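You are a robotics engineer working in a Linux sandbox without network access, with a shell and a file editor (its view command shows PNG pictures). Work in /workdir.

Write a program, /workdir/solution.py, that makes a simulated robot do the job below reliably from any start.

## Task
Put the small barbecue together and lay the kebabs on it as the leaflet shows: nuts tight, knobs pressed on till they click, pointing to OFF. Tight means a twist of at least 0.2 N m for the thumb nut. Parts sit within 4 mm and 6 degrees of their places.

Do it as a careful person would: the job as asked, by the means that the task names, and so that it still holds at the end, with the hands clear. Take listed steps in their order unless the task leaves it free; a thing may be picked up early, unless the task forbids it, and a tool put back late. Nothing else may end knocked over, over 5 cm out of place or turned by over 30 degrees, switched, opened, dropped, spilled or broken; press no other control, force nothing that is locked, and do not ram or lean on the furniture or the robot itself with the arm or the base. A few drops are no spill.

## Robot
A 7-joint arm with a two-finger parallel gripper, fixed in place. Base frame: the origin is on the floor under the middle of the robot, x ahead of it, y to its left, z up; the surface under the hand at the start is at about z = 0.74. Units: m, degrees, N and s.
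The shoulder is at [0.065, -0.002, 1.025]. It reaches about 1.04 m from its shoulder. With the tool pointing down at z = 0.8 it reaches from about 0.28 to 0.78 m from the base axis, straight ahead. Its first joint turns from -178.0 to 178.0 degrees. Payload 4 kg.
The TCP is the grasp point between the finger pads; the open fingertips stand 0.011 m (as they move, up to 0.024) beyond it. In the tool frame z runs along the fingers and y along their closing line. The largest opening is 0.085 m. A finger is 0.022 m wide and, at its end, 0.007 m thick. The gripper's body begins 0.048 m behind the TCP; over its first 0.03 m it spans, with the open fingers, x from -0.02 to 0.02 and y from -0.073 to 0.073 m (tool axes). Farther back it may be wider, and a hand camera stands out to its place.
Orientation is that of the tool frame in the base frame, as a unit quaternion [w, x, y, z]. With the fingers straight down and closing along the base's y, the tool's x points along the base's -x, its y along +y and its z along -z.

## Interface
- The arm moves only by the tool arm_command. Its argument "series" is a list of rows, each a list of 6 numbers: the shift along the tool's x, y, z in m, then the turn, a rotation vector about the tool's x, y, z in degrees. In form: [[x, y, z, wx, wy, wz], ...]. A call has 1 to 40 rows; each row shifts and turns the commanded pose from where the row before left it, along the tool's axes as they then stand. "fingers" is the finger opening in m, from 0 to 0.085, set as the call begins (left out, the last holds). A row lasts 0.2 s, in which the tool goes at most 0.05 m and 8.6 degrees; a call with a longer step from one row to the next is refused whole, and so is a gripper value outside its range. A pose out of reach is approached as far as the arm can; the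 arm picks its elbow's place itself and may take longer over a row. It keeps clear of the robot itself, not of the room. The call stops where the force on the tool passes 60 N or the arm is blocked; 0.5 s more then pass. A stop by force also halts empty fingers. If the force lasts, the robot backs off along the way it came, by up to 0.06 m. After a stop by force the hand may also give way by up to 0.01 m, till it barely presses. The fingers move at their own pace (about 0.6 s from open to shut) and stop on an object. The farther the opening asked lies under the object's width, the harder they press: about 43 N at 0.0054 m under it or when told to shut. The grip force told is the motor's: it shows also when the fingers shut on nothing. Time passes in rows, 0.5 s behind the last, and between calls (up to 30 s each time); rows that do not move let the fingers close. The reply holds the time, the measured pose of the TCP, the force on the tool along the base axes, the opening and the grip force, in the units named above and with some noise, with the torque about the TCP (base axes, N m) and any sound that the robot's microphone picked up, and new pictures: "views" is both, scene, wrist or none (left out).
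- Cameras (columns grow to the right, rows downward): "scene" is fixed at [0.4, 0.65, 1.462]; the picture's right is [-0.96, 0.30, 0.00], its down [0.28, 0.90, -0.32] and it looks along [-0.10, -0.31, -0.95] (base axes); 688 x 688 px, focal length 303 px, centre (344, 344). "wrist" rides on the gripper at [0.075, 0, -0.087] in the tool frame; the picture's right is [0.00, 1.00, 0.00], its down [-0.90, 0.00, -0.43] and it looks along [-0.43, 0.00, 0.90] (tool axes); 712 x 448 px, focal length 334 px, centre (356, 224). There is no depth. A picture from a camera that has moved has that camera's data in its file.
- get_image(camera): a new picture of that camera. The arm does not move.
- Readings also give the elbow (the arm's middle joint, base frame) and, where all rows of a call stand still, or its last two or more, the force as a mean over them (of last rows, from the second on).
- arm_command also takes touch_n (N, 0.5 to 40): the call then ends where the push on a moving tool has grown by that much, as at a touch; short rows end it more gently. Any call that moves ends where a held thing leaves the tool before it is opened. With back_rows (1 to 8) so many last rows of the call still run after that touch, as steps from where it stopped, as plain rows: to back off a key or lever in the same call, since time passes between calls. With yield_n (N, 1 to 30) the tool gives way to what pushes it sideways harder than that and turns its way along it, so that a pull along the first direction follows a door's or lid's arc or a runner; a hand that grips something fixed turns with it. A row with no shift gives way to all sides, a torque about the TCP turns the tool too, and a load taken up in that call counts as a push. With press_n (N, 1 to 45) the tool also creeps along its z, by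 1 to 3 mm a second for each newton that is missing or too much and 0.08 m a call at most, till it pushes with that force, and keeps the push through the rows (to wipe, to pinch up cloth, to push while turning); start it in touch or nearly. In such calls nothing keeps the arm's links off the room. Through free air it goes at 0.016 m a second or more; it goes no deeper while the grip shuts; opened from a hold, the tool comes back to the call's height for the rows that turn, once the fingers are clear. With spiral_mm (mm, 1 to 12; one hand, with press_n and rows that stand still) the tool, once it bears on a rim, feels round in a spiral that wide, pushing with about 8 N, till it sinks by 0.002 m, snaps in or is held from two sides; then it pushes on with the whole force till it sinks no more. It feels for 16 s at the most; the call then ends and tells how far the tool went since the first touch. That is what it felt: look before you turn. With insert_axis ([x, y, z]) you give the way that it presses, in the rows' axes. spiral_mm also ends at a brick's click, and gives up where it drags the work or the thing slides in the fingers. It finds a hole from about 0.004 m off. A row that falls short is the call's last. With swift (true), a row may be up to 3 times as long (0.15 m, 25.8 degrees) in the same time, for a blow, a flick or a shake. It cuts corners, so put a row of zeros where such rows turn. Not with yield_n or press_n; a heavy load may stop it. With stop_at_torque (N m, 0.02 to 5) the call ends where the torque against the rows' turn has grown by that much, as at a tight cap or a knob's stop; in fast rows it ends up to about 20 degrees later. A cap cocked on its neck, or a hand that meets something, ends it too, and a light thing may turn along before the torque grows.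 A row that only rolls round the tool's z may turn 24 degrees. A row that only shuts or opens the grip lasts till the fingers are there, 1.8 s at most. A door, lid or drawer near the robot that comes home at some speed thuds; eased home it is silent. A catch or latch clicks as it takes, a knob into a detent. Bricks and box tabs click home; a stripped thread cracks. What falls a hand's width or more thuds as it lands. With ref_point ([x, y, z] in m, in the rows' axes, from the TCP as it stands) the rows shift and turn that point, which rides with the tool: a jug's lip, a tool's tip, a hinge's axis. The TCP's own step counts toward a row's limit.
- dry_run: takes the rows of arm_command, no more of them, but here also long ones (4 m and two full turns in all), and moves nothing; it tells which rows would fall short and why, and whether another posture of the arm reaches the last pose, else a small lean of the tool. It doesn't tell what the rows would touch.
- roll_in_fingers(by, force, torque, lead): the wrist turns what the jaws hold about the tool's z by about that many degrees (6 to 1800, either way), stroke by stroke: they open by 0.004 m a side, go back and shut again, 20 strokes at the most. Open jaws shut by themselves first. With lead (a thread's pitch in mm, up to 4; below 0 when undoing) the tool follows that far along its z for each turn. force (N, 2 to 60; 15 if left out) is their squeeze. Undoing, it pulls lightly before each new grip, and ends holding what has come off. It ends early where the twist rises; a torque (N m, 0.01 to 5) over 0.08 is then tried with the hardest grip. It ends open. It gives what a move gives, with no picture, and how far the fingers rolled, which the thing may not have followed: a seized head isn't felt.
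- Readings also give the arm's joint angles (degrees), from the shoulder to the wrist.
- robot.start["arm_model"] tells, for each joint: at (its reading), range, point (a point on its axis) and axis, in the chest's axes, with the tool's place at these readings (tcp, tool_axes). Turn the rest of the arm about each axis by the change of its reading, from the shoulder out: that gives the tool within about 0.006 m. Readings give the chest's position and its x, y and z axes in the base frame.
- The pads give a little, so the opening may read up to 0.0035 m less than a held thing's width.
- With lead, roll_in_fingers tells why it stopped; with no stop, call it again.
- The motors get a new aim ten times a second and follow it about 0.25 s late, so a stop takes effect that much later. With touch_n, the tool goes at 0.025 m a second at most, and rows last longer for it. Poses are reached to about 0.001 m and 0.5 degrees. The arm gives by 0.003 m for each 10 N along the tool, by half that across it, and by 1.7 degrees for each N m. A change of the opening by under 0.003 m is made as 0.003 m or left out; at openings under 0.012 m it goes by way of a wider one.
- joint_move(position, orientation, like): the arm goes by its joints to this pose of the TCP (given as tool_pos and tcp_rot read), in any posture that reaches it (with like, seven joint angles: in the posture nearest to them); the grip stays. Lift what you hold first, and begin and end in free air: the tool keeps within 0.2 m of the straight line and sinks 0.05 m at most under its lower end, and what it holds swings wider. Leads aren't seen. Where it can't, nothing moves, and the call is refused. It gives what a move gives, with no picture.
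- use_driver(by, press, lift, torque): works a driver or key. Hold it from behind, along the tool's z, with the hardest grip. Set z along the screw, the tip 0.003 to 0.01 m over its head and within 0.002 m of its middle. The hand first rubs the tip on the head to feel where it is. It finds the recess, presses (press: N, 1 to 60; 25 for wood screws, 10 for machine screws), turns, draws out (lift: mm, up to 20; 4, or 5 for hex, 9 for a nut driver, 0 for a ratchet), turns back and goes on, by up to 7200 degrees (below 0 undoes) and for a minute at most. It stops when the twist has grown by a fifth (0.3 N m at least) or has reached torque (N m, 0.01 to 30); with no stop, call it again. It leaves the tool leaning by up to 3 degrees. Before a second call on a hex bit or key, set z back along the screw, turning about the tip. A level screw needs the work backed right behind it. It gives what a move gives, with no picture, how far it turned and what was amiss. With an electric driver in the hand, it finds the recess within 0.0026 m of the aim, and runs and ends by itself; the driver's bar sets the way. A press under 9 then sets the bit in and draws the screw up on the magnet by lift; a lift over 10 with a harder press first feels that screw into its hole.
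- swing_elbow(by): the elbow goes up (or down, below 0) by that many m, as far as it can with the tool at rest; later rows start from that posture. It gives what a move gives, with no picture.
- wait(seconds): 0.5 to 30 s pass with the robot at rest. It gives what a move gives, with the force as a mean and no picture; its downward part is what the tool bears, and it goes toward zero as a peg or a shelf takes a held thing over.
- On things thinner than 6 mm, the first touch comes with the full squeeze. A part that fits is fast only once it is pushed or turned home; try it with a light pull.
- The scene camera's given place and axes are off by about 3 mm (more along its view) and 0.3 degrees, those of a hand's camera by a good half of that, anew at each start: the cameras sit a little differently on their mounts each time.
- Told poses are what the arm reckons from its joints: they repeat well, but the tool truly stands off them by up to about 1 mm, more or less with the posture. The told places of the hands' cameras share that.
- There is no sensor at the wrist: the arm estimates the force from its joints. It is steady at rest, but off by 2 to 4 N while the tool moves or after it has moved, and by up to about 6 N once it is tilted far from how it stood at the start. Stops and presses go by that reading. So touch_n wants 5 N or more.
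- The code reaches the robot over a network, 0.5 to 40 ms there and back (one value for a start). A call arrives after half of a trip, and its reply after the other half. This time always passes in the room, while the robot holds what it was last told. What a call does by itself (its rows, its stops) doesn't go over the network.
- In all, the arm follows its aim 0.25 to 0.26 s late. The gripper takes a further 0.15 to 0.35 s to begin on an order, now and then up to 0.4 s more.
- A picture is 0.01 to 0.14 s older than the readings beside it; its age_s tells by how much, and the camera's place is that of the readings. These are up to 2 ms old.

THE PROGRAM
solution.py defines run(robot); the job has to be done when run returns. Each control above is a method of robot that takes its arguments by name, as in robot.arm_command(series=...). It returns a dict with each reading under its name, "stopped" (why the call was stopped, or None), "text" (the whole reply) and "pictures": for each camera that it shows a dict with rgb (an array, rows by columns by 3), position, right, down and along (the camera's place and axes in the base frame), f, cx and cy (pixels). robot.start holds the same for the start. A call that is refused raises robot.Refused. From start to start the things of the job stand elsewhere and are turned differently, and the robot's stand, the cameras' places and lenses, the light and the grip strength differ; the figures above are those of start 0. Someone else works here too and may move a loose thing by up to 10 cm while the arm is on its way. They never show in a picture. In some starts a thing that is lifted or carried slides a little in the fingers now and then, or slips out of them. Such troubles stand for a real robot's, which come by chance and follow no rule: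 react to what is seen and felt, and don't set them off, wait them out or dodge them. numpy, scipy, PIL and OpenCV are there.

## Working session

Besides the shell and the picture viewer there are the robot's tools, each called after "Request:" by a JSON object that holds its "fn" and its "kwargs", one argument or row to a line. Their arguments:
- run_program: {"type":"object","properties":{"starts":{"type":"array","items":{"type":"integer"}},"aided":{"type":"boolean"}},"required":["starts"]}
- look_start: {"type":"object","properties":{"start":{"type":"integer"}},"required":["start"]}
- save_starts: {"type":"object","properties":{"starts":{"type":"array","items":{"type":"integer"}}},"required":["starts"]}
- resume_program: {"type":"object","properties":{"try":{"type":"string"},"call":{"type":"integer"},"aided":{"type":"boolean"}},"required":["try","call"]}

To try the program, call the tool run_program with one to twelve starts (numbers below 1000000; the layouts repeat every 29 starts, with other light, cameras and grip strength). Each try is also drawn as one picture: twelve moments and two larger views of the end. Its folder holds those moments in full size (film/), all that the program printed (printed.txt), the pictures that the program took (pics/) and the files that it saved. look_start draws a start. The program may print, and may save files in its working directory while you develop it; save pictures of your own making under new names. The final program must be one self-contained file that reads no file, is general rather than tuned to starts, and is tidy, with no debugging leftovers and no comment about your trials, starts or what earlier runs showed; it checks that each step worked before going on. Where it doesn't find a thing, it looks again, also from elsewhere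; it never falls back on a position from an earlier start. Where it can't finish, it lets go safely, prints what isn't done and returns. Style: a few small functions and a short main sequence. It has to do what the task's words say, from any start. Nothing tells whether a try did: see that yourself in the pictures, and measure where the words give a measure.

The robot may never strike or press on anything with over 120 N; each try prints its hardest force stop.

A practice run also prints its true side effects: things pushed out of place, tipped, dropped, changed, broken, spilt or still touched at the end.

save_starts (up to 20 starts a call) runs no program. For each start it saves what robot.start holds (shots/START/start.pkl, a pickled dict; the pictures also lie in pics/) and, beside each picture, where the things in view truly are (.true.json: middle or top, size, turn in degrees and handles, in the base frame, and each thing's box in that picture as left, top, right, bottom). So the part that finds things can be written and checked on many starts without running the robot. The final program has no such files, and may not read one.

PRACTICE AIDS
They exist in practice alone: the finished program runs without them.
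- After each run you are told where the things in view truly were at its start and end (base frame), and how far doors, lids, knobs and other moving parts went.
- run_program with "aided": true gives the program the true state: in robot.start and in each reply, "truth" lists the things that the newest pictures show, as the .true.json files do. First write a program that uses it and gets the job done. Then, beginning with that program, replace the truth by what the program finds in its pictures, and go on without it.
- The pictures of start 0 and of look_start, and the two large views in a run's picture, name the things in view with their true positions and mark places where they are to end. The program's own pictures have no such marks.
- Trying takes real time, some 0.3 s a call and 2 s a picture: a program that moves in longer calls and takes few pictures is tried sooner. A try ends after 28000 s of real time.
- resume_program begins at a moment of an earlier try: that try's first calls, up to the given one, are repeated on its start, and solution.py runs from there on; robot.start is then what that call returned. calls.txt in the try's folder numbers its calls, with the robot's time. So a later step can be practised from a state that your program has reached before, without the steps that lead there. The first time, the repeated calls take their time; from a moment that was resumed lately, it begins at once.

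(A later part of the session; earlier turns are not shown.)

View /workdir/v/a.png

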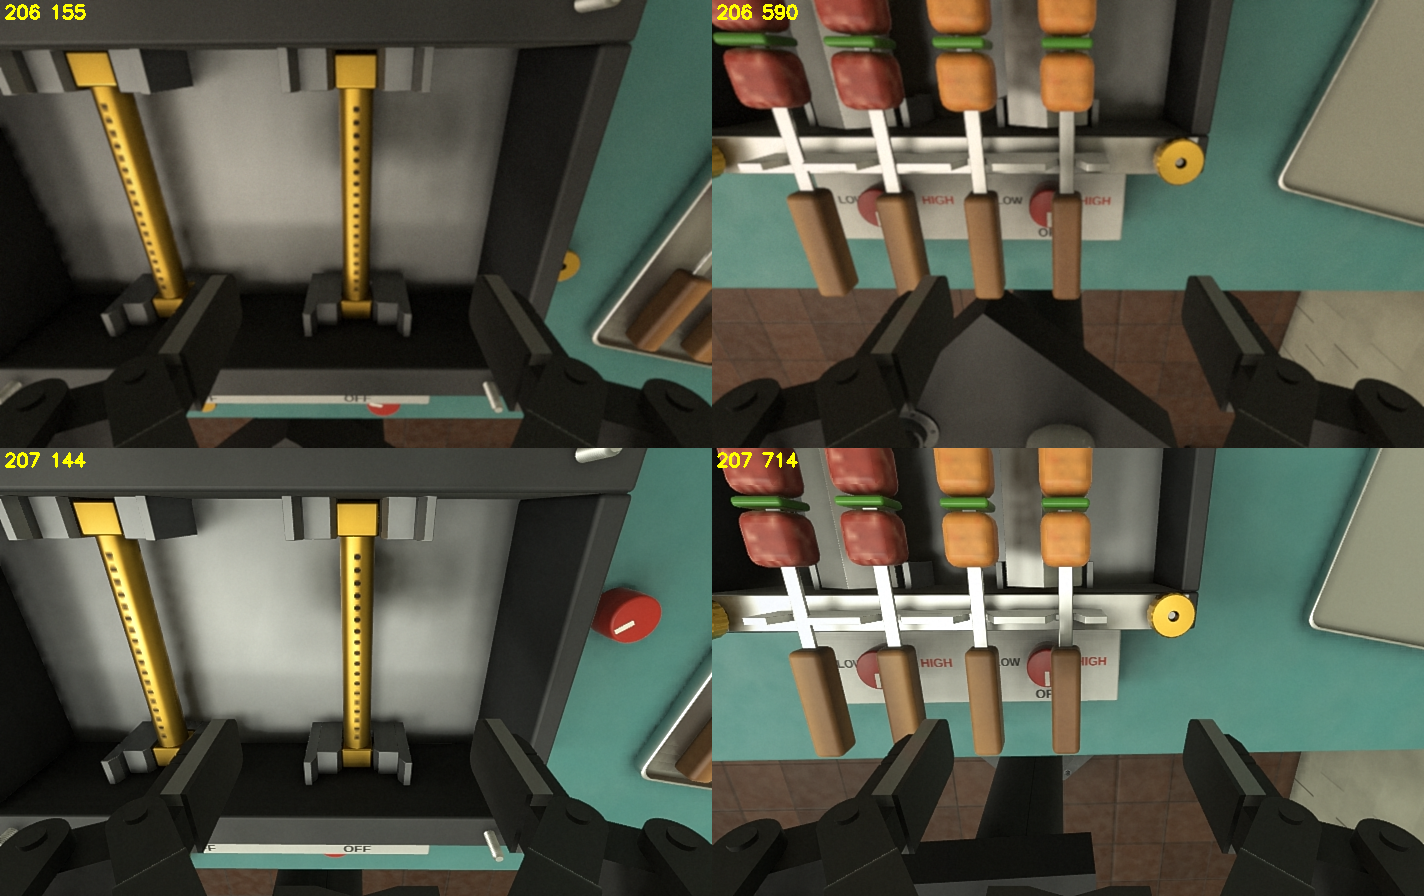

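```bash
cd /workdir && diff -r src src_028 && echo same; cat mk.py; python3 mk.py final; wc solution.py; awk 'length>120' solution.py | wc -l; grep -n -i -E "open\(|pickle|truth|debug|start [0-9]|trial|layout|imwrite|\.save|sleep|TODO" solution.py
```

```text
same
import sys,glob
s=''.join(open(f).read() for f in sorted(glob.glob('/workdir/src/*.py')))
if sys.argv[1]!='final': s+=open('/workdir/hook.py').read()+'\n'+'\n'.join(sys.argv[2:])+'\n'
open('/workdir/solution.py','w').write(s); compile(s,'s','exec'); print(len(s.splitlines()))
1925
 1925 10933 93604 solution.py
0
653:        trials = best[chance.integers(len(best), size=count)] + chance.normal(size=(count, 6)) * spread * scale
654:        trials = np.vstack([best, trials])
655:        scores = (0.3 + 0.7 * scale, 1) @ rate(poses_for(frames(trials)), 0.35 * size * scale)
656:        scores -= 0.004 * ((trials / np.maximum(spread, 1e-9)) ** 2).sum(axis=1)
657:        best, scale = trials[np.argsort(-scores)[:8]], 0.5 * scale
```

```bash
cd /workdir && sed -n 1,520p solution.py
```

```text
"""Assembles the small barbecue and lays the kebabs on it, in the leaflet's order.

Poses are 4 x 4 matrices. The barbecue's frame has x toward its back and y to its left; a
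part's frame lies in the middle of its underside, with x along the part.
"""
from contextlib import suppress
from dataclasses import dataclass, field, replace
from functools import cache, cached_property
from itertools import chain, compress, islice, product

import cv2
import numpy as np
from scipy.optimize import least_squares
from scipy.spatial.transform import Rotation

cv2.setNumThreads(1)

TABLE_Z = 0.74
OPEN = 0.085
UP, ANY_SIDE = np.array([0.0, 0.0, 1.0]), np.zeros(3)
SIDES = (-1, 1)


class Setback(Exception):
    """Something did not work out, but may do at another try."""


class DeadEnd(Exception):
    """The job cannot go on."""


# ---------------------------------------------------------------- geometry

def frame(x=0.0, y=0.0, z=0.0, rx=0.0, ry=0.0, rz=0.0):
    """The pose with this position and rotation vector (degrees)."""
    return frames(np.array([[x, y, z, rx, ry, rz]], float))[0]


def frames(rows):
    poses = np.tile(np.eye(4), (len(rows), 1, 1))
    poses[:, :3, :3] = Rotation.from_rotvec(rows[:, 3:], degrees=True).as_matrix()
    poses[:, :3, 3] = rows[:, :3]
    return poses


def numbers(pose):
    """The position and rotation vector (degrees) of a pose."""
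    return np.r_[pose[:3, 3], Rotation.from_matrix(pose[:3, :3]).as_rotvec(degrees=True)]


def inverse(pose):
    return np.linalg.inv(pose)


def carry(pose, points):
    """Points given in a pose's frame (or in each of many), in the frame around it."""
    turned = np.asarray(points, float) @ np.swapaxes(pose[..., :3, :3], -1, -2)
    return turned + (pose[:3, 3] if pose.ndim == 2 else pose[:, None, :3, 3])


def shifted(pose, by):
    return frame(*by) @ pose


def heading(pose):
    return np.degrees(np.arctan2(pose[1, 0], pose[0, 0]))


def slant(pose):
    """The angle between a pose's z axis and the vertical."""
    return np.degrees(np.arccos(min(1.0, abs(pose[2, 2]))))


def wrap(angle, period=360):
    return (angle + period / 2) % period - period / 2


def apart(a, b):
    return np.linalg.norm(a[:3, 3] - b[:3, 3])


def ramp(value, low, high):
    return np.clip((value - low) / (high - low), 0, 1)


def grid(xs, ys, zs):
    return np.stack(np.meshgrid(xs, ys, zs, indexing="ij"), axis=-1).reshape(-1, 3).astype(float)


# ---------------------------------------------------------------- what the things look like

COLOURS = TABLE, STEEL, DARK, BRASS, RED, ORANGE, GREEN, GLARE = range(8)


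@dataclass(eq=False)
class Shape:
    """A thing's edges and coloured spots (to see it) and its boxes (to keep clear of it)."""
    name: str
    period: float = 360                 # the turn about z after which it looks the same
    edge_rows: list = field(default_factory=list)
    spot_rows: list = field(default_factory=list)
    boxes: list = field(default_factory=list)
    colour_needed: tuple = (0.5, 0.78)  # the colour scores that count as none and as full
    rest: np.ndarray = field(default_factory=frame)     # of a toppled part: its own frame in the shape's
    then: "Shape" = None                # of a toppled part: what a quarter turn makes of it
    favour: float = 0.0                 # how much worse than another shape it may suit and yet be believed

    @property
    def part(self):
        return self.then.part if self.then else self

    def line(self, a, b, count=4, facing=UP, radius=0.0):
        """A straight edge that shows from the side it faces; a rounded one stands out by its radius."""
        a, b = np.array(a, float), np.array(b, float)
        along = (b - a) / np.linalg.norm(b - a)
        for share in (np.arange(count) + 0.5) / count:
            self.edge_rows.append([*(a + share * (b - a)), *along, *facing, radius])

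    def rod(self, a, b, count, radius):
        for side in SIDES:
            self.line(a, b, count, ANY_SIDE, side * radius)

    def block(self, xs, half, zs, rounding, counts):
        """The outline of a block with rounded edges, seen from above; counts go along x and y."""
        low, high = np.array([xs[0], -half, zs[0]]) + rounding, np.array([xs[1], half, zs[1]]) - rounding
        corners = np.array([low, (high[0], low[1], 0), high, (low[0], high[1], 0)]) * (1, 1, 0)
        for a, b, count in zip(corners, np.roll(corners, -1, axis=0), 2 * counts):
            outward = np.cross(b - a, UP) / np.linalg.norm(b - a)
            self.line(a + low[2] * UP, b + low[2] * UP, count, outward, -rounding)
            self.line(a + high[2] * UP, b + high[2] * UP, count, -outward, -rounding)

    def outline(self, xs, ys, z, counts=(4, 4)):
        for x, y in zip(xs, ys):
            self.line((xs[0], y, z), (xs[1], y, z), counts[0])
            self.line((x, ys[0], z), (x, ys[1], z), counts[1])

    def circle(self, x, y, z, radius, count=12, side=0):
        """A level circle; with side 1 or -1 only the half toward or away from the eye shows."""
        for angle in np.arange(count) * 2 * np.pi / count:
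            out = np.array([np.cos(angle), np.sin(angle), 0])
            self.edge_rows.append([*((x, y, z) + radius * out), -out[1], out[0], 0,
                                   *(side * out if side else UP), 0])

    def trace(self, points, count, facing=ANY_SIDE):
        """Edges from each of the part's own points to the next, as the part lies in this shape."""
        points = carry(self.rest, points)
            self.line(a, b, count, self.rest[:3, :3] @ facing)

    def paint(self, points, colour, weight):
        """Spots that have a colour or, with a negative weight, must not have it."""
        self.spot_rows += [[*point, colour, weight / len(points)] for point in points]

    def box(self, xs, ys, zs):
        self.boxes.append(np.sort([xs, ys, zs], axis=1).T)

    @cached_property
    def edges(self):
        return np.array(self.edge_rows)

    @cached_property
    def spots(self):
        return np.array(self.spot_rows)

    @cached_property
    def alone(self):
        """The same shape where anything may lie behind it and the hand may shade it."""
        return replace(self, spot_rows=[spot for spot in self.spot_rows if spot[4] > 0], colour_needed=(0.1, 0.45))

    @cached_property
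    def corners(self):
        return grid(*np.c_[self.hull.min(axis=0), self.hull.max(axis=0)])

    @cached_property
    def hull(self):
        """Points over the surface of the boxes."""
        return np.vstack([box_points(box) for box in self.boxes])


def box_points(box):
    step = np.clip(np.median(box[1] - box[0]) / 3, 0.007, 0.025)
    points = grid(*(np.linspace(a, b, 2 + int((b - a) / step)) for a, b in box.T))
    return points[(np.isclose(points, box[0]) | np.isclose(points, box[1])).any(axis=1)]


def ring(radius, z, count=8):
    angles = np.arange(count) * 2 * np.pi / count
    return np.c_[radius * np.cos(angles), radius * np.sin(angles), np.full(count, z)]


def span(half, count=None):
    return np.linspace(-half, half, count or 2)


RIM, STUD_TOP, STEM_TOP = 0.085, 0.103, 0.054
RAILS = {"back": 0.093, "front": -0.093}
STUDS = {"left": 0.138, "right": -0.138}
BAYS = {"left": 0.062, "right": -0.062}
STEM_X = -0.138


def barbecue_shape():
    shape = Shape("barbecue")
    shape.outline(span(0.1047), span(0.16), RIM, (14, 22))
    shape.outline(span(0.0816), span(0.1487), RIM, (12, 20))
    shape.outline((-0.1748, -0.1047), span(0.1198), 0.0398, (6, 16))
    for x, y in product(RAILS.values(), STUDS.values()):
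        shape.rod((x, y, RIM + 0.005), (x, y, STUD_TOP - 0.002), 2, 0.003)
    for y in BAYS.values():
        shape.rod((STEM_X, y, 0.042), (STEM_X, y, STEM_TOP - 0.002), 2, 0.003)
        for end, side in product(SIDES, SIDES):
            ends = (end * 0.063, end * 0.0816)
            shape.outline(ends, (y + side * 0.0289, y + side * 0.0331), 0.0604, (2, 1))
            shape.outline(ends, (y + side * 0.0133, y + side * 0.0259), 0.0505, (2, 1))
    shape.paint(np.vstack([grid(span(0.093), span(0.12, 7), RIM),
                           grid(span(0.07, 4), span(0.154), RIM)]), DARK, 2)
    shape.paint(grid((-0.165, -0.15), span(0.105, 6), 0.04), STEEL, 1)
    shape.paint(grid((-0.165, -0.15), span(0.105, 6), 0.04), DARK, -0.5)
    shape.paint(np.vstack([grid(0.125, span(0.15, 5), RIM), grid(span(0.1, 4), span(0.18), RIM),
                           grid(-0.19, span(0.11, 4), 0.04)]), DARK, -1)
    shape.paint(np.vstack([grid(-0.19, span(0.11, 4), 0.04), grid(-0.16, span(0.14), 0.04)]), TABLE, 1)
    for side in SIDES:
        shape.box((side * 0.0815, side * 0.105), span(0.16), (0, RIM))
        shape.box(span(0.105), (side * 0.149, side * 0.16), (0, RIM))
        for y in BAYS.values():
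            shape.box((side * 0.063, side * 0.082), (y - 0.033, y + 0.033), (0, 0.026))
            for wing in SIDES:
                shape.box((side * 0.063, side * 0.082), (y + wing * 0.011, y + wing * 0.033), (0, 0.05))
                shape.box((side * 0.063, side * 0.082), (y + wing * 0.026, y + wing * 0.033), (0, 0.0605))
    shape.box(span(0.105), span(0.16), (0, 0.014))
    shape.box((-0.175, -0.105), span(0.12), (0, 0.04))
    shape.box(span(0.09), span(0.178), (0, 0.004))
    shape.box((0.105, 0.131), span(0.007), (0.02, 0.045))
    for x, y in product(RAILS.values(), STUDS.values()):
        shape.box(x + span(0.003), y + span(0.003), (RIM + 0.001, STUD_TOP))
    for y in BAYS.values():
        shape.box(STEM_X + span(0.003), y + span(0.003), (0.041, STEM_TOP))
    return shape


def leaflet_shape():
    """The frame lies in the middle of the front's lower edge; the front leans back."""
    shape, top = Shape("leaflet"), np.array([0.14, 0, 0.265])
    shape.line((0, -0.21, 0), (0, 0.21, 0), 20)
    for y in span(0.21):
        shape.line((0, y, 0), (0, y, 0) + top / 2, 8)
    front = np.vstack([grid(0, span(0.2, 7), 0) + share * top for share in (0.04, 0.2, 0.36)])
    shape.paint(front, STEEL, 1)
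    shape.paint(np.vstack([grid(-0.012, span(0.2, 7), 0), grid(-0.005, span(0.225), 0)]), TABLE, 1)
    for share in np.arange(0, 1, 0.1):
        shape.box((share * top[0], 0.195), span(0.212), (0, (share + 0.1) * top[2]))
    return shape


def burner_shape():
    shape = Shape("burner tube", 180)
    for end in SIDES:
        shape.outline((end * 0.0646, end * 0.0788), span(0.0093), 0.02, (3, 5))
    shape.rod((-0.06, 0, 0.0105), (0.06, 0, 0.0105), 12, 0.0086)
    shape.paint(grid(span(0.073, 9), span(0.004), 0.017), BRASS, 2)
    shape.paint(np.vstack([grid(span(0.06, 5), span(0.016), 0.01), grid(span(0.09), 0, 0.01)]), BRASS, -1)
    shape.box(span(0.0795), span(0.01), (0, 0.02))
    return shape


def cover_shape():
    shape, eave, ridge = Shape("flame cover", 180), 0.0141, 0.0273
    shape.line((-0.0795, 0, ridge), (0.0795, 0, ridge), 10)
    for side in SIDES:
        shape.line((-0.0795, side * 0.025, eave), (0.0795, side * 0.025, eave), 14)
        for x in span(0.0795):
            shape.line((x, side * 0.025, eave), (x, 0, ridge), 5)
    shape.paint(grid(span(0.072, 7), span(0.017), 0.018), STEEL, 2)
    shape.paint(np.vstack([grid(span(0.07, 5), span(0.033), eave),
                           grid(span(0.089), span(0.012), 0.02)]), STEEL, -1.5)
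    shape.box(span(0.08), span(0.025), (0, 0.02))
    shape.box(span(0.08), span(0.012), (0.02, ridge))
    return shape


def rail_shape():
    shape = Shape("skewer rail", 180)
    shape.outline(span(0.152), span(0.011), 0.004, (22, 4))
    for side in SIDES:
        shape.circle(side * 0.138, 0, 0.004, 0.0038, 8)
        for x in (0.014, 0.036, 0.064, 0.086, 0.098):
            shape.line((side * x, -0.002, 0.03), (side * x, 0.002, 0.03), 1)
        for x in (0.02, 0.03, 0.07, 0.08):
            shape.line((side * x, -0.002, 0.019), (side * x, 0.002, 0.019), 1)
        for x in (-0.05, 0, 0.05):
            shape.line((x - 0.014, side * 0.002, 0.03), (x + 0.014, side * 0.002, 0.03), 3)
    ends = grid((-0.147, -0.125, -0.11, 0.11, 0.125, 0.147), span(0.005), 0.004)
    shape.paint(np.vstack([ends, grid(span(0.08, 5), span(0.006), 0.004)]), STEEL, 2)
    shape.paint(np.vstack([grid(span(0.14, 7), span(0.019), 0.004),
                           grid(span(0.162), span(0.004), 0.004)]), STEEL, -1.5)
    shape.box(span(0.152), span(0.011), (0, 0.004))
    shape.box(span(0.098), span(0.002), (0.004, 0.03))
    return shape


def nut_shape():
    shape = Shape("thumb nut", 1)
    shape.circle(0, 0, 0.016, 0.003, 16)
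    shape.circle(0, 0, 0.0155, 0.0127, 24, side=-1)
    shape.circle(0, 0, 0.016, 0.012, 24, side=1)
    shape.paint(ring(0.008, 0.016), BRASS, 2)
    shape.paint(ring(0.021, 0.012, 12), BRASS, -1)
    shape.box(span(0.012), span(0.012), (0, 0.016))
    return shape


def knob_shape():
    """The white mark points along -x."""
    shape = Shape("gas knob")
    shape.circle(0, 0, 0.0202, 0.015, 24, side=-1)
    shape.circle(0, 0, 0.0005, 0.0158, 24, side=1)
    shape.circle(0, 0, 0.021, 0.0143, 12, side=1)
    shape.outline((-0.0135, -0.002), span(0.0017), 0.0213, (6, 2))
    shape.paint(np.delete(ring(0.01, 0.021), 4, axis=0), RED, 2)
    shape.paint(grid((-0.011, -0.008, -0.005), 0, 0.021), RED, -0.5)
    shape.paint(ring(0.026, 0.01, 12), RED, -1)
    shape.box(span(0.015), span(0.015), (0, 0.021))
    return shape


def kebab_shape(name, meat):
    """The handle lies toward -x."""
    shape, cubes = Shape(name), np.arange(4) * 0.034 - 0.017
    shape.block((-0.146, -0.0769), 0.0088, (0.0034, 0.0207), 0.0034, (8, 5))
    shape.outline((-0.07, -0.036), span(0.0037), 0.013, (6, 0))
    shape.outline((0.11, 0.142), span(0.0037), 0.013, (4, 0))
    for x in cubes:
        shape.block(x + span(0.0133), 0.0128, (0, 0.024), 0.006, (3, 3))
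    shape.paint(grid(np.r_[cubes - 0.005, cubes + 0.005], span(0.005), 0.024), meat, 2)
    shape.paint(grid(cubes + 0.017, span(0.005), 0.023), GREEN, 0.5)
    shape.paint(grid((-0.137, -0.12, -0.1, -0.084), span(0.003), 0.02), ORANGE, 1)
    shape.paint(grid((-0.062, -0.045, 0.12), 0, 0.013), meat, -0.5)
    shape.box((-0.146, -0.076), span(0.009), (0.003, 0.021))
    shape.box((-0.076, 0.146), span(0.004), (0.011, 0.013))
    shape.box((-0.03, 0.104), span(0.013), (0, 0.024))
    return shape


def tray_shape():
    shape = Shape("tray", 180)
    for side in SIDES:
        shape.line((-0.145, side * 0.1125, 0.012), (0.145, side * 0.1125, 0.012), 12)
        shape.line((side * 0.16, -0.1, 0.012), (side * 0.16, 0.1, 0.012), 10)
        shape.box(span(0.16), (side * 0.108, side * 0.1125), (0, 0.012))
        shape.box((side * 0.155, side * 0.16), span(0.1125), (0, 0.012))
    shape.box(span(0.16), span(0.1125), (0, 0.003))
    border = np.vstack([grid(span(0.14, 6), span(0.102), 0.004), grid(span(0.151), span(0.052, 3), 0.004)])
    shape.paint(border, TABLE, -1)
    shape.paint(np.vstack([border, grid(span(0.12, 4), span(0.052, 3), 0.004)]), STEEL, 1)
    shape.paint(np.vstack([grid(span(0.14, 6), span(0.125), 0.01), grid(span(0.172), span(0.09, 4), 0.01)]),
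                TABLE, 1.5)
    return shape


BARBECUE, LEAFLET, TRAY = barbecue_shape(), leaflet_shape(), tray_shape()
BURNER, COVER, RAIL, NUT, KNOB = burner_shape(), cover_shape(), rail_shape(), nut_shape(), knob_shape()
KEBABS = LAMB, CHICKEN = kebab_shape("lamb kebab", RED), kebab_shape("chicken kebab", ORANGE)
COUNTS = {TRAY: 1, LAMB: 2, CHICKEN: 2, COVER: 2, RAIL: 2, BURNER: 2, KNOB: 2, NUT: 4}


def toppled(then, name, turn, outline, period=360):
    """The shape of a part that is turned so; the outline is points of the part that span it."""
    points = carry(turn, outline)
    low, high = points.min(axis=0), points.max(axis=0)
    half, middle = (high - low) / 2, (high + low) / 2
    shape = Shape(f"{then.part.name} {name}", period, rest=shifted(turn, half * UP - middle), then=then)
    shape.box(span(half[0]), span(half[1]), (0, 2 * half[2]))
    return shape


def paint_all(shape, colour):
    """Gives a shape one colour, which the table around it does not have."""
    half = shape.corners[-1] * (1, 1, 0.5)
    shape.paint(grid(span(0.6 * half[0], 5), span(0.35 * half[1]), 1.4 * half[2]), colour, 2)
    shape.paint(np.vstack([grid(span(half[0], 4), span(half[1] + 0.01), half[2]),
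                           grid(span(half[0] + 0.01), 0, half[2])]), colour, -1)


def toppled_burners():
    """A burner is rolled by standing it on end and laying it down another way."""
    standing = toppled(BURNER, "on end", frame(ry=-90), BURNER.corners)
    rolled = [toppled(standing, "rolled", frame(rx=roll), BURNER.corners) for roll in (90, 180, 270)]
    return standing, [replace(shape, edge_rows=BURNER.edge_rows, spot_rows=BURNER.spot_rows) for shape in rolled]


def toppled_covers():
    profile = np.array([(0, -0.025, 0), (0, -0.025, 0.0141), (0, 0, 0.0273), (0, 0.025, 0.0141), (0, 0.025, 0)])
    ends = [profile + (x, 0, 0) for x in span(0.0795)]
    standing = toppled(COVER, "on end", frame(ry=-90), np.vstack(ends))
    over = toppled(standing, "overturned", frame(rx=152.2), np.vstack(ends))
    over.favour = 0.1
    paint_all(over, STEEL)
    inside = [end * (1, 0.97, 0.96) for end in ends]
    for end in inside:
        over.trace(end[1:4], 5)
    for line in np.swapaxes(inside, 0, 1)[::2]:
        over.trace(line, 12)
    return standing, over


def toppled_rail():
    base = np.array([(-0.152, -0.011, 0), (0.152, -0.011, 0), (0.152, 0.011, 0), (-0.152, 0.011, 0)])
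    tops = [grid(xs, -0.002, 0.03) for xs in ((-0.098, -0.086), (-0.064, -0.036), span(0.014), (0.036, 0.064),
                                              (0.086, 0.098))]
    base, outline = base[[0, 1, 2, 3, 0]], np.vstack([base, base + 0.004 * UP, grid(0, span(0.002), 0.03)])
    shape = toppled(RAIL, "on its side", frame(rx=-109.1), outline)
    shape.trace(base[:2], 20)
    shape.trace(base[:2] + 0.004 * UP, 20)
    for top in tops:
        shape.trace(top, 3)
    for x in span(0.098):
        shape.trace([(x, -0.002, 0.012), (x, -0.002, 0.03)], 3)
    for x, side in product((-0.075, -0.025, 0.025, 0.075), SIDES):
        shape.trace([(x + side * 0.005, -0.002, 0.019), (x + side * 0.011, -0.002, 0.03)], 2)
    shape.paint(carry(shape.rest, np.vstack([grid((-0.091, -0.055, 0, 0.055, 0.091), -0.002, (0.015, 0.024)),
                                             grid(span(0.14, 4), -0.011, 0.002)])), STEEL, 2)
    shape.paint(carry(shape.rest, np.vstack([grid(span(0.12, 6), 0, 0.04), grid(span(0.14, 4), -0.011, -0.012),
                                             grid((-0.14, -0.11, 0.11, 0.14), 0, (0.02, 0.026))])), STEEL, -2)
    return shape


def toppled_rounds(part, colour, bore, *stages):
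    """A round part on its side and upside down; each of its stages has a radius, a foot and a top."""
    outline = np.vstack([ring(radius, z, 16) for radius, *zs in stages for z in zs])
    side = toppled(part, "on its side", frame(ry=90), outline)
    over = toppled(side, "overturned", frame(rx=180), outline, 1)
    (underside, *_), (radius, foot, height) = stages[0], stages[-1]
    for stage, *zs in stages:
        side.rod(*carry(side.rest, np.outer(zs, UP)), 4, stage)
        for z in zs:
            side.trace(ring(stage, z, 16)[5:12], 2)
    side.trace(ring(bore, 0, 16), 1, -UP)
    paint_all(side, colour)
    over.circle(0, 0, height, bore, 24)
    over.circle(0, 0, height, underside, 32)
    over.circle(0, 0, height - foot, radius, 24, side=-1)
    over.paint(ring(0.75 * radius, height - foot), colour, 2)
    over.paint(ring(radius + 0.009, height / 2, 12), colour, -1)
    return side, over


(STANDING_BURNER, ROLLED_BURNERS), (STANDING_COVER, OVERTURNED_COVER) = toppled_burners(), toppled_covers()
TOPPLED = {COVER: [OVERTURNED_COVER], RAIL: [toppled_rail()],
           KNOB: toppled_rounds(KNOB, RED, 0.003, (0.0156, 0, 0.0205)),
           NUT: toppled_rounds(NUT, BRASS, 0.0036, (0.0069, 0, 0.005), (0.0128, 0.005, 0.016))}
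ROLLED_KEBABS = {kebab: replace(kebab, name=f"{kebab.name} rolled", rest=frame(0, 0.012, 0.012, rx=90), then=kebab)
                 for kebab in KEBABS}


@dataclass(eq=False)
class Thing:
    shape: Shape
    pose: np.ndarray
    seen_from: float = np.inf           # the camera's distance when the pose was measured
    doubtful: bool = False              # whether it may lie another way up than it seems to

    @property
    def raised(self):
        return self.pose[2, 3] > TABLE_Z + 0.005 or slant(self.pose) > 0.1


def fingertip(gap):
    """How far the fingertips stand beyond the TCP at an opening."""
    return np.sqrt(0.057 ** 2 - (gap / 2 - 0.0057) ** 2) - 0.0325


@cache
def hand_shape(gap):
    """The hand in the tool's frame; the first boxes are the fingers."""
    shape, tip, face = Shape("hand"), fingertip(gap), gap / 2
    for side, (half, inner, outer, back, front) in product(SIDES, (
            (0.011, 0, 0.007, -0.0375, -0.0005), (0.0075, 0.005, 0.014, -0.045, -0.009),
            (0.016, 0.002, 0.017, -0.07, -0.041), (0.0135, 0.015, 0.036, -0.08, -0.048))):
        shape.box(span(half), (side * (face + inner), side * (face + outer)), (tip + back, tip + front))
    shape.box(span(0.02), span(min(0.073, face + 0.05)), (-0.095, -0.048))
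    shape.box((-0.053, 0.04), span(0.04), (-0.135, -0.085))
    shape.box((0.04, 0.095), span(0.015), (-0.12, -0.078))
    shape.box((0.04, 0.08), span(0.047), (-0.175, -0.13))
    shape.box(span(0.046), span(0.046), (-0.35, -0.135))
    return shape


def hand(gap):
    return hand_shape(round(float(np.clip(gap, 0, OPEN)), 3))


# ---------------------------------------------------------------- seeing

TABLE_TINT = np.array([0.63, 1.0, 0.95], np.float32)
BINS = 8


class View:
    """A picture with its camera's pose, and the colours and edges found in it."""

    def __init__(self, picture, tool=None, mount=None, gap=None):
        self.rgb, self.tool, self.gap = np.asarray(picture["rgb"])[..., :3], tool, gap
        self.focal, self.centre = picture["f"], np.array([picture["cx"], picture["cy"]]) - 0.5
        self.size = np.array(self.rgb.shape[1::-1])
        self.camera = camera_pose(picture) if tool is None else tool @ mount

    def pixels(self, seen):
        """Where points given in the camera's frame lie in the picture."""
        return seen[..., :2] * (self.focal / np.maximum(seen[..., 2:], 1e-3)) + self.centre

    def look_up(self, seen):
        """The row and column of each point, and whether the picture shows that pixel."""
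        spot = np.clip(self.pixels(seen) + 0.5, 0, self.size - 1).astype(int)
        return spot[..., 1], spot[..., 0], self.shown[spot[..., 1], spot[..., 0]]

    def colour_at(self, points, colour):
        row, column, shown = self.look_up(carry(inverse(self.camera), points))
        return self.colours[colour, row, column] / 255 * shown

    def tones_at(self, points):
```

```bash
cd /workdir && sed -n 520,1000p solution.py
```

```text
    def tones_at(self, points):
        pixels = np.float32(self.pixels(carry(inverse(self.camera), points)))
        return cv2.remap(self.tones, pixels[..., 0], pixels[..., 1], cv2.INTER_LINEAR)

    @cached_property
    def shown(self):
        """The pixels that the hand's own fingers leave free."""
        mask = np.zeros(self.rgb.shape[:2], np.uint8)
        mask[2:-2, 2:-2] = 1
        for box in hand(self.gap).boxes[:8] if self.tool is not None else ():
            corners = self.pixels(carry(inverse(self.camera) @ self.tool, grid(*box.T)))
            cv2.fillConvexPoly(mask, cv2.convexHull(corners.round().astype(np.int32)), 0)
        return cv2.erode(mask, np.ones((3, 3))).astype(bool)

    @cached_property
    def colours(self):
        """How much (0 to 255) each pixel has of each of the COLOURS, with the table as the white balance."""
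        rgb = cv2.GaussianBlur(np.float32(self.rgb), (0, 0), 0.7) + 4
        r, g, b = rgb[::4, ::4].reshape(-1, 3).T
        teal = (g > 1.25 * r) & (b > 1.15 * r) & (g > 60)
        level = 130
        if teal.mean() > 0.03:
            tint = np.median(np.c_[r, g, b][teal], axis=0)
            level = tint[1]
            rgb *= np.clip(TABLE_TINT * level / tint, 0.92, 1.08)
        r, g, b = np.moveaxis(rgb, 2, 0)
        cool, warm, hue = (g - r) / g, (r - b) / r, (g - b) / np.maximum(r - b, 1)
        grey = ramp(cool, 0.24, 0.14) * ramp(warm, 0.33, 0.22) * ramp(b / g, 0.62, 0.72)
        strong, bright = ramp(warm, 0.22, 0.38), ramp(np.maximum(r, g) / level, 0.6, 0.8)
        return np.stack([np.uint8(255 * share) for share in (
            ramp(cool, 0.14, 0.24) * ramp(b / g, 0.65, 0.8) * ramp(g / level, 0.3, 0.5),
            grey * bright,
            grey * (1 - bright),
            strong * ramp(hue, 0.45, 0.6) * ramp(cool, 0.3, 0.15),
            strong * ramp(hue, 0.3, 0.18),
            strong * ramp(hue, 0.2, 0.32) * ramp(hue, 0.8, 0.66),
            ramp(cool, 0.1, 0.25) * ramp(b / g, 0.8, 0.62),
            ramp(np.float32(self.rgb[..., :2].min(axis=2)), 220, 240))])

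    @cached_property
    def tones(self):
        return cv2.GaussianBlur(np.sqrt(np.float32(self.rgb) + 10), (0, 0), 0.8)

    @cached_property
    def edge_distance(self):
        """For each of the BINS directions, each pixel's distance to an edge that runs so."""
        slopes = np.stack([cv2.Sobel(self.tones, cv2.CV_32F, *order) for order in ((1, 0), (0, 1))])
        channel = (slopes ** 2).sum(axis=0).argmax(axis=2)
        dx, dy = np.take_along_axis(slopes, channel[None, ..., None], axis=3)[..., 0]
        edge = cv2.Canny(*((100 * d).astype(np.int16) for d in (dx, dy)), 60, 120, L2gradient=True) > 0
        way = np.arctan2(dx, -dy) * BINS / np.pi
        others = (np.uint8(~(edge & (abs(wrap(way - k, BINS)) < 1.1))) for k in range(BINS))
        return np.stack([np.uint8(cv2.distanceTransform(mask, cv2.DIST_L2, 3).clip(0, 255)) for mask in others])


def camera_pose(picture):
    pose = frame(*picture["position"])
    axes = np.column_stack([picture[axis] for axis in ("right", "down", "along")])
    pose[:3, :3] = Rotation.from_matrix(axes).as_matrix()
    return pose


def unhidden(view, points, things):
    """Which of the points none of the things hides."""
    free = np.ones(len(points), bool)
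    for thing in things:
        start = carry(inverse(thing.pose), points)
        way = carry(inverse(thing.pose), view.camera[:3, 3]) - start + 1e-9
        for low, high in thing.shape.boxes:
            a, b = (low + 0.001 - start) / way, (high - 0.001 - start) / way
            enter, leave = np.minimum(a, b).max(axis=1), np.maximum(a, b).min(axis=1)
            free &= (enter > leave) | (leave < 0) | (enter > 1)
    return free


def share_shown(view, thing, hiders):
    points = carry(thing.pose, thing.shape.spots[:, :3])
    return (view.look_up(carry(inverse(view.camera), points))[2] & unhidden(view, points, hiders)).mean()


def edges_seen(placed, edges):
    """Edge points and a point a little along each, in the camera's frame, and which face it."""
    turn = np.swapaxes(placed[..., :3, :3], -1, -2)
    points, along = carry(placed, edges[:, :3]), edges[:, 3:6] @ turn
    facing = ((edges[:, 6:9] @ turn) * points).sum(axis=-1) <= 0
    across = np.cross(along, points)
    points = points + edges[:, 9:] * across / (np.linalg.norm(across, axis=-1, keepdims=True) + 1e-9)
    return points, points + 0.001 * along, facing


def colour_score(view, spots, seen, least=0.3):
    """How well the spots shown (counted as the least share of all or more) have their colours."""
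    row, column, shown = view.look_up(seen)
    has, weight = view.colours[spots[:, 3].astype(int), row, column] / 255, abs(spots[:, 4])
    may_have = np.maximum(has, view.colours[GLARE, row, column] / 255)
    agrees = np.where(spots[:, 4] > 0, may_have - 0.5, 0.5 - has) * shown
    return 0.5 + agrees @ weight / np.maximum(shown @ weight, least * weight.sum())


def edge_score(view, edges, placed, slack):
    """The share of the visible edge points that have an edge within the slack (m).

    Edges along and across the shape count alike, however few there are of one kind.
    """
    points, ahead, facing = edges_seen(placed, edges)
    row, column, shown = view.look_up(points)
    step = view.pixels(ahead) - view.pixels(points)
    way = np.round(np.arctan2(step[..., 1], step[..., 0]) * BINS / np.pi).astype(int) % BINS
    reach = 1.5 + slack * view.focal / np.maximum(points[..., 2], 0.05)
    near = np.exp(-(view.edge_distance[way, row, column] / reach) ** 2)
    shown, kinds = shown & facing, np.c_[edges[:, 3] ** 2, 1 - edges[:, 3] ** 2]
    shares = ((near * shown) @ kinds + 0.2) / np.maximum(shown @ kinds + 0.2, 0.1 * kinds.sum(axis=0) + 1)
    return np.sqrt(shares.prod(axis=-1))


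def rater(view, shape, pose, hiders):
    """A function that gives the colour and edge scores of a shape at poses near this one."""
    spots, edges = (rows[unhidden(view, carry(pose, rows[:, :3]), hiders)] for rows in (shape.spots, shape.edges))

    def rate(poses, slack):
        if len(spots) < 4 or len(edges) < 8:
            return np.zeros((2, len(poses)))
        placed = inverse(view.camera) @ poses
        return np.array([colour_score(view, spots, carry(placed, spots[:, :3])),
                         edge_score(view, edges, placed, slack)])
    return rate


def search(rate, poses_for, spread, size, count):
    """The change of pose that rates best; spread tells how far to try each of its six numbers."""
    best, scale, chance = np.zeros((1, 6)), 1.0, np.random.default_rng(0)
    size = np.linalg.norm(spread[:3]) + np.radians(spread[3:].max()) * size
    for _ in range(5):
        trials = best[chance.integers(len(best), size=count)] + chance.normal(size=(count, 6)) * spread * scale
        trials = np.vstack([best, trials])
        scores = (0.3 + 0.7 * scale, 1) @ rate(poses_for(frames(trials)), 0.35 * size * scale)
        scores -= 0.004 * ((trials / np.maximum(spread, 1e-9)) ** 2).sum(axis=1)
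        best, scale = trials[np.argsort(-scores)[:8]], 0.5 * scale
    return best[0]


def edge_matches(view, shape, pose, reach, hiders=()):
    """Model edge points with the picture's edge found across each: point, normal and weight."""
    points, ahead, facing = edges_seen(inverse(view.camera) @ pose, shape.edges)
    keep = facing & view.look_up(points)[2] & unhidden(view, carry(view.camera, points), hiders)
    if not keep.any():
        return shape.edges[:0], np.zeros((0, 2)), np.zeros((0, 2)), np.zeros(0)
    pixel = view.pixels(points[keep])
    normal = (view.pixels(ahead[keep]) - pixel)[:, ::-1] * (1, -1)
    normal /= np.linalg.norm(normal, axis=1, keepdims=True) + 1e-9
    steps = np.arange(-reach - 1, reach + 1.1, 0.5)
    line = (pixel[:, None] + normal[:, None] * steps[:, None]).astype(np.float32)
    profile = cv2.remap(view.tones, line[..., 0], line[..., 1], cv2.INTER_CUBIC)
    slope, steps = np.linalg.norm(profile[:, 2:] - profile[:, :-2], axis=2), steps[2:-2]
    before, at, after = slope[:, :-2], slope[:, 1:-1], slope[:, 2:]
    merit = ((at >= before) & (at > after)) * np.tanh(at / 0.6) / (1 + (steps / reach) ** 2)
    index = np.arange(len(merit)), merit.argmax(axis=1)
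    bend = np.minimum(before[index] - 2 * at[index] + after[index], -1e-6)
    offset = steps[index[1]] + np.clip(0.25 * (before[index] - after[index]) / bend, -0.5, 0.5)
    weight = ramp(at[index], 0.15, 0.5) * (merit[index] > 0)
    return shape.edges[keep], pixel + normal * offset[:, None], normal, weight


def misfit(view, placed, matches):
    edges, found, normal, weight = matches
    return ((view.pixels(edges_seen(placed, edges)[0]) - found) * normal).sum(axis=1) * weight


def solve(residuals, spread, start, softness):
    """The numbers that make the residuals (pixels) small while they stay within their spread."""
    free = spread > 0

    def expand(values):
        full = np.zeros(len(spread))
        full[free] = values * spread[free]
        return full

    def cost(values):
        errors = residuals(expand(values))
        return np.r_[softness * np.sign(errors) * np.sqrt(np.log1p((errors / softness) ** 2)), values]

    return expand(least_squares(cost, start[free] / spread[free], method="lm", max_nfev=100, xtol=1e-3).x)


def joint_rater(views, shape, pose, hiders):
    """Like rater, for the mean over several views."""
    raters = [rater(view, shape, pose, hiders) for view in views]
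    return lambda poses, slack=0.0003: np.mean([rate(poses, slack) for rate in raters], axis=0)


def joint_fit(views, shape, pose, spread, hiders=(), count=200, pivot=frame()):
    """The pose near the given one at which the shape suits the pictures, and how well (0 to 1).

    The spread is told along and about the axes of the pivot, a pose in the shape's frame.
    """
    def changed(by):
        return before @ by @ after

    def residuals(by):
        placed = cameras @ changed(frame(*by))
        return np.concatenate([misfit(*sight) for sight in zip(views, placed, matches)])

    spread, before, after = np.array(spread, float), pose @ pivot, inverse(pivot)
    cameras, rate = inverse([view.camera for view in views]), joint_rater(views, shape, pose, hiders)
    change = search(rate, changed, spread, abs(carry(after, shape.edges[:, :3])).mean(), count)
    for reach in (4, 2.5):
        matches = [edge_matches(view, shape, changed(frame(*change)), reach, hiders) for view in views]
        change = solve(residuals, spread, change, reach / 3)
    pose = changed(frame(*change))
    colour, edges = joint_rater(views, shape, pose, hiders)(pose[None])[:, 0]
    return pose, edges * ramp(colour, *shape.colour_needed)


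def fit(view, *arguments):
    return joint_fit([view], *arguments)


def refit(view, shape, pose, near, far, hiders=(), pivot=frame()):
    """Fits a shape close to where it should be, unless a pose farther off suits clearly better.

    Gives the pose, how well it suits, and whether it is the farther one.
    """
    def merit(result, spread):
        change = numbers(inverse(pose @ pivot) @ result[0] @ pivot)
        return result[1] - 0.01 * ((change / np.maximum(spread, 1e-4)) ** 2).sum()

    close = fit(view, shape.alone, pose, near, hiders, 200, pivot)
    if merit(close, near) < 0.93:
        wide = fit(view, shape.alone, pose, far, hiders, 800, pivot)
        if merit(wide, far) > merit(close, near) + 0.07:
            return *wide, True
    return *close, False


def flat(shift, turn):
    """The spread of a thing that lies on a level surface."""
    return np.array([shift, shift, 0, 0, 0, turn])


def hole_pattern(view, pose):
    """How clearly the burner's row of holes shows in a picture if the burner has this pose."""
    xs = np.linspace(-0.052, 0.052, 160)
    points = carry(pose, grid(xs, 0, 0.0187))
    toward = view.camera[:3, 3] - points
    row, column, shown = view.look_up(carry(inverse(view.camera), points))
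    shown = shown & (toward @ pose[:3, 2] > 0.3 * np.linalg.norm(toward, axis=1))
    if shown.mean() < 0.4:
        return 0.0
    tone = view.tones[row[shown], column[shown], 0]
    return abs(((tone / tone.mean() - 1) * np.exp(2j * np.pi * xs[shown] / 0.0065)).mean())


def hub_ring(view, pose):
    """How clearly the hub on a nut's underside shows on the face that is up; the other face is smooth."""
    points = np.array([ring(radius, 0.016, 36) for radius in np.linspace(0.0055, 0.0095, 9)])
    tone = view.tones_at(carry(pose, points))[..., :2].sum(axis=2)
    bend = (tone[:-4] - 2 * tone[2:-2] + tone[4:]) / tone.mean()
    return np.median(abs(sum(np.roll(bend, by, axis=1) for by in (-1, 0, 1)) / 3).max(axis=0))


def blade_on_edge(view, pose):
    """Whether a kebab is rolled so that its flat skewer shows its narrow side."""
    points = grid(np.linspace(-0.068, -0.04, 15), span(0.008, 33), 0.013).reshape(15, 33, 3)
    tone = np.median(view.tones_at(carry(pose, points)), axis=0)
    slope = np.linalg.norm(tone[2:] - tone[:-2], axis=1)
    narrow, wide = (np.minimum(slope[:-width], slope[width:]).max() for width in (4, 15))
    return narrow > 2.6 * wide


def proposals(view, shape, places, headings, count):
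    """The poses, from all places and headings, at which the shape's colours agree best."""
    if not len(places):
        return []
    seen, scores = carry(inverse(view.camera), places)[:, None], np.zeros((len(headings), len(places)))
    few = slice(None, None, 1 + len(shape.spots) // 12)
    for row, turn in zip(scores, headings):
        spots = carry(frame(rz=turn), shape.spots[:, :3]) @ view.camera[:3, :3]
        likely = colour_score(view, shape.spots[few], seen + spots[few], 0.9) > 0.66
        row[likely] = colour_score(view, shape.spots, seen[likely] + spots, 0.9)
    best, found = scores.max(axis=0), []
    while len(found) < count and best.max() > 0.66:
        index = best.argmax()
        found.append(frame(*places[index], rz=headings[scores[:, index].argmax()]))
        offset = abs(carry(inverse(found[-1]), places))
        best[(offset[:, :2] < np.maximum(0.6 * abs(shape.hull[:, :2]).max(axis=0), 0.02)).all(axis=1)] = 0
    return found


# ---------------------------------------------------------------- reaching and keeping clear

SHOULDER = np.array([0.06, 0.0, 1.025])
UPPER_ARM, FOREARM, WRIST_BACK, NEAREST, FARTHEST = 0.4208, 0.3143, 0.3095, 0.255, 0.725
MOST_BEND = 110                         # of the wrist
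CLEAR_OF_MAST = 74                      # the elbow's azimuth that keeps it off the robot's camera mast
LEAST_ROOM, STEEPEST = 0.002, 50        # for the hand: to other things, and in its lean over the table
FACE_DOWN = frame(rx=180)


def azimuth(point):
    return np.degrees(np.arctan2(point[1] - SHOULDER[1], point[0] - SHOULDER[0]))


def from_polar(angle, radius, height, side_lean, lean, twist):
    """A tool pose told about the first joint; the twist is close to the last joint's angle."""
    return (frame(*SHOULDER[:2], rz=angle) @ frame(radius, 0, height, side_lean, lean)
            @ frame(rz=twist) @ FACE_DOWN)


def to_polar(pose):
    angle = azimuth(pose[:3, 3])
    local = inverse(frame(*SHOULDER[:2], rz=angle)) @ pose @ FACE_DOWN
    swing = np.cross(UP, local[:3, 2])
    swing *= slant(local) / (np.linalg.norm(swing) + 1e-12)
    return np.array([angle, local[0, 3], local[2, 3], *swing[:2], heading(frame(0, 0, 0, *-swing) @ local)])


def wrist_offset(pose):
    return pose[..., :3, 3] - WRIST_BACK * pose[..., :3, 2] - SHOULDER


def wrist_bend(pose):
    """How far the hand is bent down from the line of the forearm, with the elbow on top."""
    wrist = wrist_offset(pose)
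    length, outward = np.linalg.norm(wrist), wrist[:2] / np.hypot(*wrist[:2])
    forearm = np.arcsin(wrist[2] / length) - np.arccos(min(1, (length ** 2 + FOREARM ** 2 - UPPER_ARM ** 2)
                                                           / (2 * length * FOREARM)))
    return np.degrees(forearm - np.arctan2(pose[2, 2], pose[:2, 2] @ outward))


def in_reach(pose):
    return (NEAREST <= np.linalg.norm(wrist_offset(pose)) <= FARTHEST and wrist_bend(pose) < MOST_BEND
            and abs(to_polar(pose)[5]) < 160)


def into_reach(pose):
    """The pose, drawn toward the robot or away from it and unbent as far as the arm asks."""
    wrist = wrist_offset(pose)
    radius = np.hypot(*wrist[:2])
    limits = np.sqrt(np.maximum(np.square([NEAREST, FARTHEST]) - wrist[2] ** 2, 0.15 ** 2))
    pose = shifted(pose, (*wrist[:2] * (np.clip(radius, *limits) / radius - 1), 0))
    unbend = max(0, wrist_bend(pose) - MOST_BEND) * np.cross(wrist, UP) / radius
    return pose @ frame(0, 0, -WRIST_BACK, *unbend @ pose[:3, :3]) @ frame(z=WRIST_BACK)


def distances(points, things, enough):
    """How far each point stays from the things' boxes, counted up to what is enough."""
    least = np.full(len(points), enough)
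    low, high = points.min(axis=0) - enough, points.max(axis=0) + enough
    for thing in things:
        corners = carry(thing.pose, thing.shape.corners)
        if (corners.min(axis=0) > high).any() or (corners.max(axis=0) < low).any():
            continue
        local, boxes = carry(inverse(thing.pose), points), np.array(thing.shape.boxes)
        near = ((local > thing.shape.corners[0] - enough) & (local < thing.shape.corners[-1] + enough)).all(axis=1)
        for some in np.array_split(np.flatnonzero(near), 1 + near.sum() // 2000):
            outside = np.maximum(np.maximum(boxes[:, 0] - local[some, None], local[some, None] - boxes[:, 1]), 0)
            least[some] = np.minimum(least[some], np.linalg.norm(outside, axis=2).min(axis=1))
    return least


def clearance(points, things, enough=0.03):
    return distances(points, things, enough).min()


def between(a, b, step, turn):
    """The tool's poses from one set of polar numbers to another."""
    change = abs(b - a)
    length = np.hypot(np.radians(change[0]) * max(a[1], b[1]), np.hypot(*change[1:3]))
    count = 1 + int(max(length / step, (abs(b - a)[[0, 5]].sum() + np.hypot(*change[3:5])) / turn))
    return [into_reach(from_polar(*a + (b - a) * k / count)) for k in range(1, count + 1)]


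def route(start, goal, body, things, floor):
    """The lowest free way for the body (points in the tool's frame), in two parts: up and round, then in.

    Turning the hand swings the elbow, so it is turned well away from the mast.
    """
    def free(poses, margin):
        return all(clearance(points, things, margin) >= margin and points[:, 2].min() > TABLE_Z + margin
                   for points in (carry(pose, body) for pose in poses))

    lowest = max(floor, min(start[2], goal[2]))
    for rise, radius in sorted(product(np.arange(0, 0.4, 0.02), (1, 0.55, 0.45, 0.35)),
                               key=lambda way: way[0] + 0.1 * (1 - way[1])):
        corners = np.array([start, start, start, goal, goal, goal])
        corners[1:5, 2] = np.maximum(corners[1:5, 2], lowest + rise)
        corners[2:4, 1] = np.minimum(corners[2:4, 1], radius)
        if abs(goal - start).max() > 25:
            corners[2:4, 0] = np.minimum(corners[2:4, 0], CLEAR_OF_MAST)
        legs = [between(a, b, 0.03, 6) if abs(a - b).max() > 1e-6 else []
                for a, b in zip(corners, corners[1:])]
        if free(sum(legs[1:4], []), 0.022) and free(legs[0][1:] + legs[4][:-1], 0.002):
            return sum(legs[:3], []), sum(legs[3:], [])
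    raise Setback("no free way for the hand")


def viewpoint(target, turn, lean, distance, mount):
    """The tool pose, with this heading and lean, whose camera looks at the target."""
    pose = frame(*target, rz=turn) @ frame(ry=-lean) @ FACE_DOWN
    return into_reach(pose @ frame(*-carry(mount, (0, 0, distance))))


@dataclass
class Hold:
    """How a kind of part is taken."""
    width: float                        # the least that the opening reads with the part in the jaws
    opening: float                      # to come down round it
    tip_height: float                   # of the fingertips over the part's underside
    along: tuple                        # where to take it along the tool's x, the best place first
    roll: int                           # how far the closing line may slope
    turns: tuple = (0, 180)
    stray: float = 0.025                # how far from the best place a grip is worse by one
    raises: tuple = (0,)                # how much higher the fingertips may stay
    base: np.ndarray = field(default_factory=frame)     # the middle of the faces gripped, with z along them


ALL_ROUND = tuple(range(0, 360, 10))
ANYWHERE = (0, -0.02, 0.02, -0.045, 0.045)
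HOLDS = {
    BURNER: Hold(0.018, 0.03, 0.002, (*ANYWHERE, -0.072, 0.072), 16),
    COVER: Hold(0.05, 0.06, 0.003, (*ANYWHERE, -0.06, 0.06, -0.074, 0.074), 8),
    RAIL: Hold(0.004, 0.022, 0.0075, (0, -0.05, 0.05, -0.09, 0.09), 32),
    NUT: Hold(0.026, 0.034, 0.003, (0, -0.005, 0.005), 8, ALL_ROUND, 0.002),
    KNOB: Hold(0.032, 0.041, 0.003, (0, -0.005, 0.005), 8, ALL_ROUND, 0.002),
    STANDING_BURNER: Hold(0.018, 0.034, 0.08, (-0.007,), 0),
    STANDING_COVER: Hold(0.05, 0.064, 0.08, (-0.002,), 0),
    OVERTURNED_COVER: Hold(0.05, 0.058, 0.0005, (*ANYWHERE, -0.06, 0.06), 0,
                           base=OVERTURNED_COVER.rest @ frame(z=0.0141, rx=180)),
    TOPPLED[RAIL][0]: Hold(0.004, 0.016, 0.009, (0, -0.05, 0.05), 0,
                           base=TOPPLED[RAIL][0].rest @ frame(z=0.002, rx=90)),
}
HOLDS.update({shape: HOLDS[BURNER] for shape in ROLLED_BURNERS})
HOLDS.update({shape: Hold(0.017, 0.031, 0.003, (-0.088, -0.1, -0.115), 8, (180, 0), 0.002, (0, 0.005))
              for shape in (*KEBABS, *ROLLED_KEBABS.values())})
for _part in (NUT, KNOB):
    _side, _over = TOPPLED[_part]
    HOLDS[_over] = replace(HOLDS[_part], tip_height=0.002, along=(0,))
    HOLDS[_side] = replace(HOLDS[_part], tip_height=0.002, width=_part.corners[-1, 2], turns=tuple(range(0, 360, 45)))


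@dataclass
class Grasp:
    cost: float
    approach: np.ndarray                # the tool's pose in the part's frame as the jaws close
    closed: np.ndarray                  # and once they have closed: a rail tilts to suit them


@cache
def grasps(shape):
    """The ways to grip a part, the best first."""
    hold, found = HOLDS[shape], []
    tip, round_part, rising = fingertip(hold.width), hold.turns == ALL_ROUND, hold.base[:3, 2]
    tips = grid(span(0.009), span(hold.opening / 2 + 0.007), tip)
    body = np.vstack([box_points(box) for box in hand(hold.opening).boxes[8:]])
    for x, up, turn, lean, roll in product(hold.along, hold.raises, hold.turns, range(-54, 55, 6),
                                           range(-hold.roll, hold.roll + 1, 8)):
        place = hold.base @ (frame(rz=turn) @ frame(x) if round_part else frame(x, rz=turn))
        leaning = frame(z=0.007) @ frame(ry=lean) @ FACE_DOWN @ frame(z=0.011 - tip)
        rolled = place @ frame(rx=roll) @ leaning
        height = hold.tip_height * (1 - round_part * abs(roll) / 20) + up
        lift = (height - carry(rolled, tips)[:, 2].min()) * rising / rising[2]
        cost = (abs(x - hold.along[0]) + 3 * up) / hold.stray + abs(lean) / 12 + (lean / 30) ** 2
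        grasp = Grasp(cost + abs(roll) / 2 + (0 if round_part else turn % 90 / 6), shifted(rolled, lift),
                      shifted(place @ leaning if shape is RAIL else rolled, lift))
        if round_part or clearance(carry(grasp.approach, body), [Thing(shape, frame())]) > 0.004:
            found.append(grasp)
    return sorted(found, key=lambda grasp: grasp.cost)


def tipped(shape, grasp):
    """The grasp of a toppled part in the frame of its next attitude, if the hand can lay it down so."""
    grasp = shape.then.rest @ inverse(shape.rest) @ grasp
    if shape.then in (RAIL, *KEBABS):
        return grasp if abs(grasp[0, 2]) < 0.15 else None
    if HOLDS[shape].turns == ALL_ROUND:
        grasp = about_axis(shape.then, grasp)
    free = carry(grasp, hand(HOLDS[shape].opening).hull)[:, 2].min() > -0.003
    return grasp if free and lean_of(grasp) < STEEPEST + 1 else None


def lean_of(tool):
```

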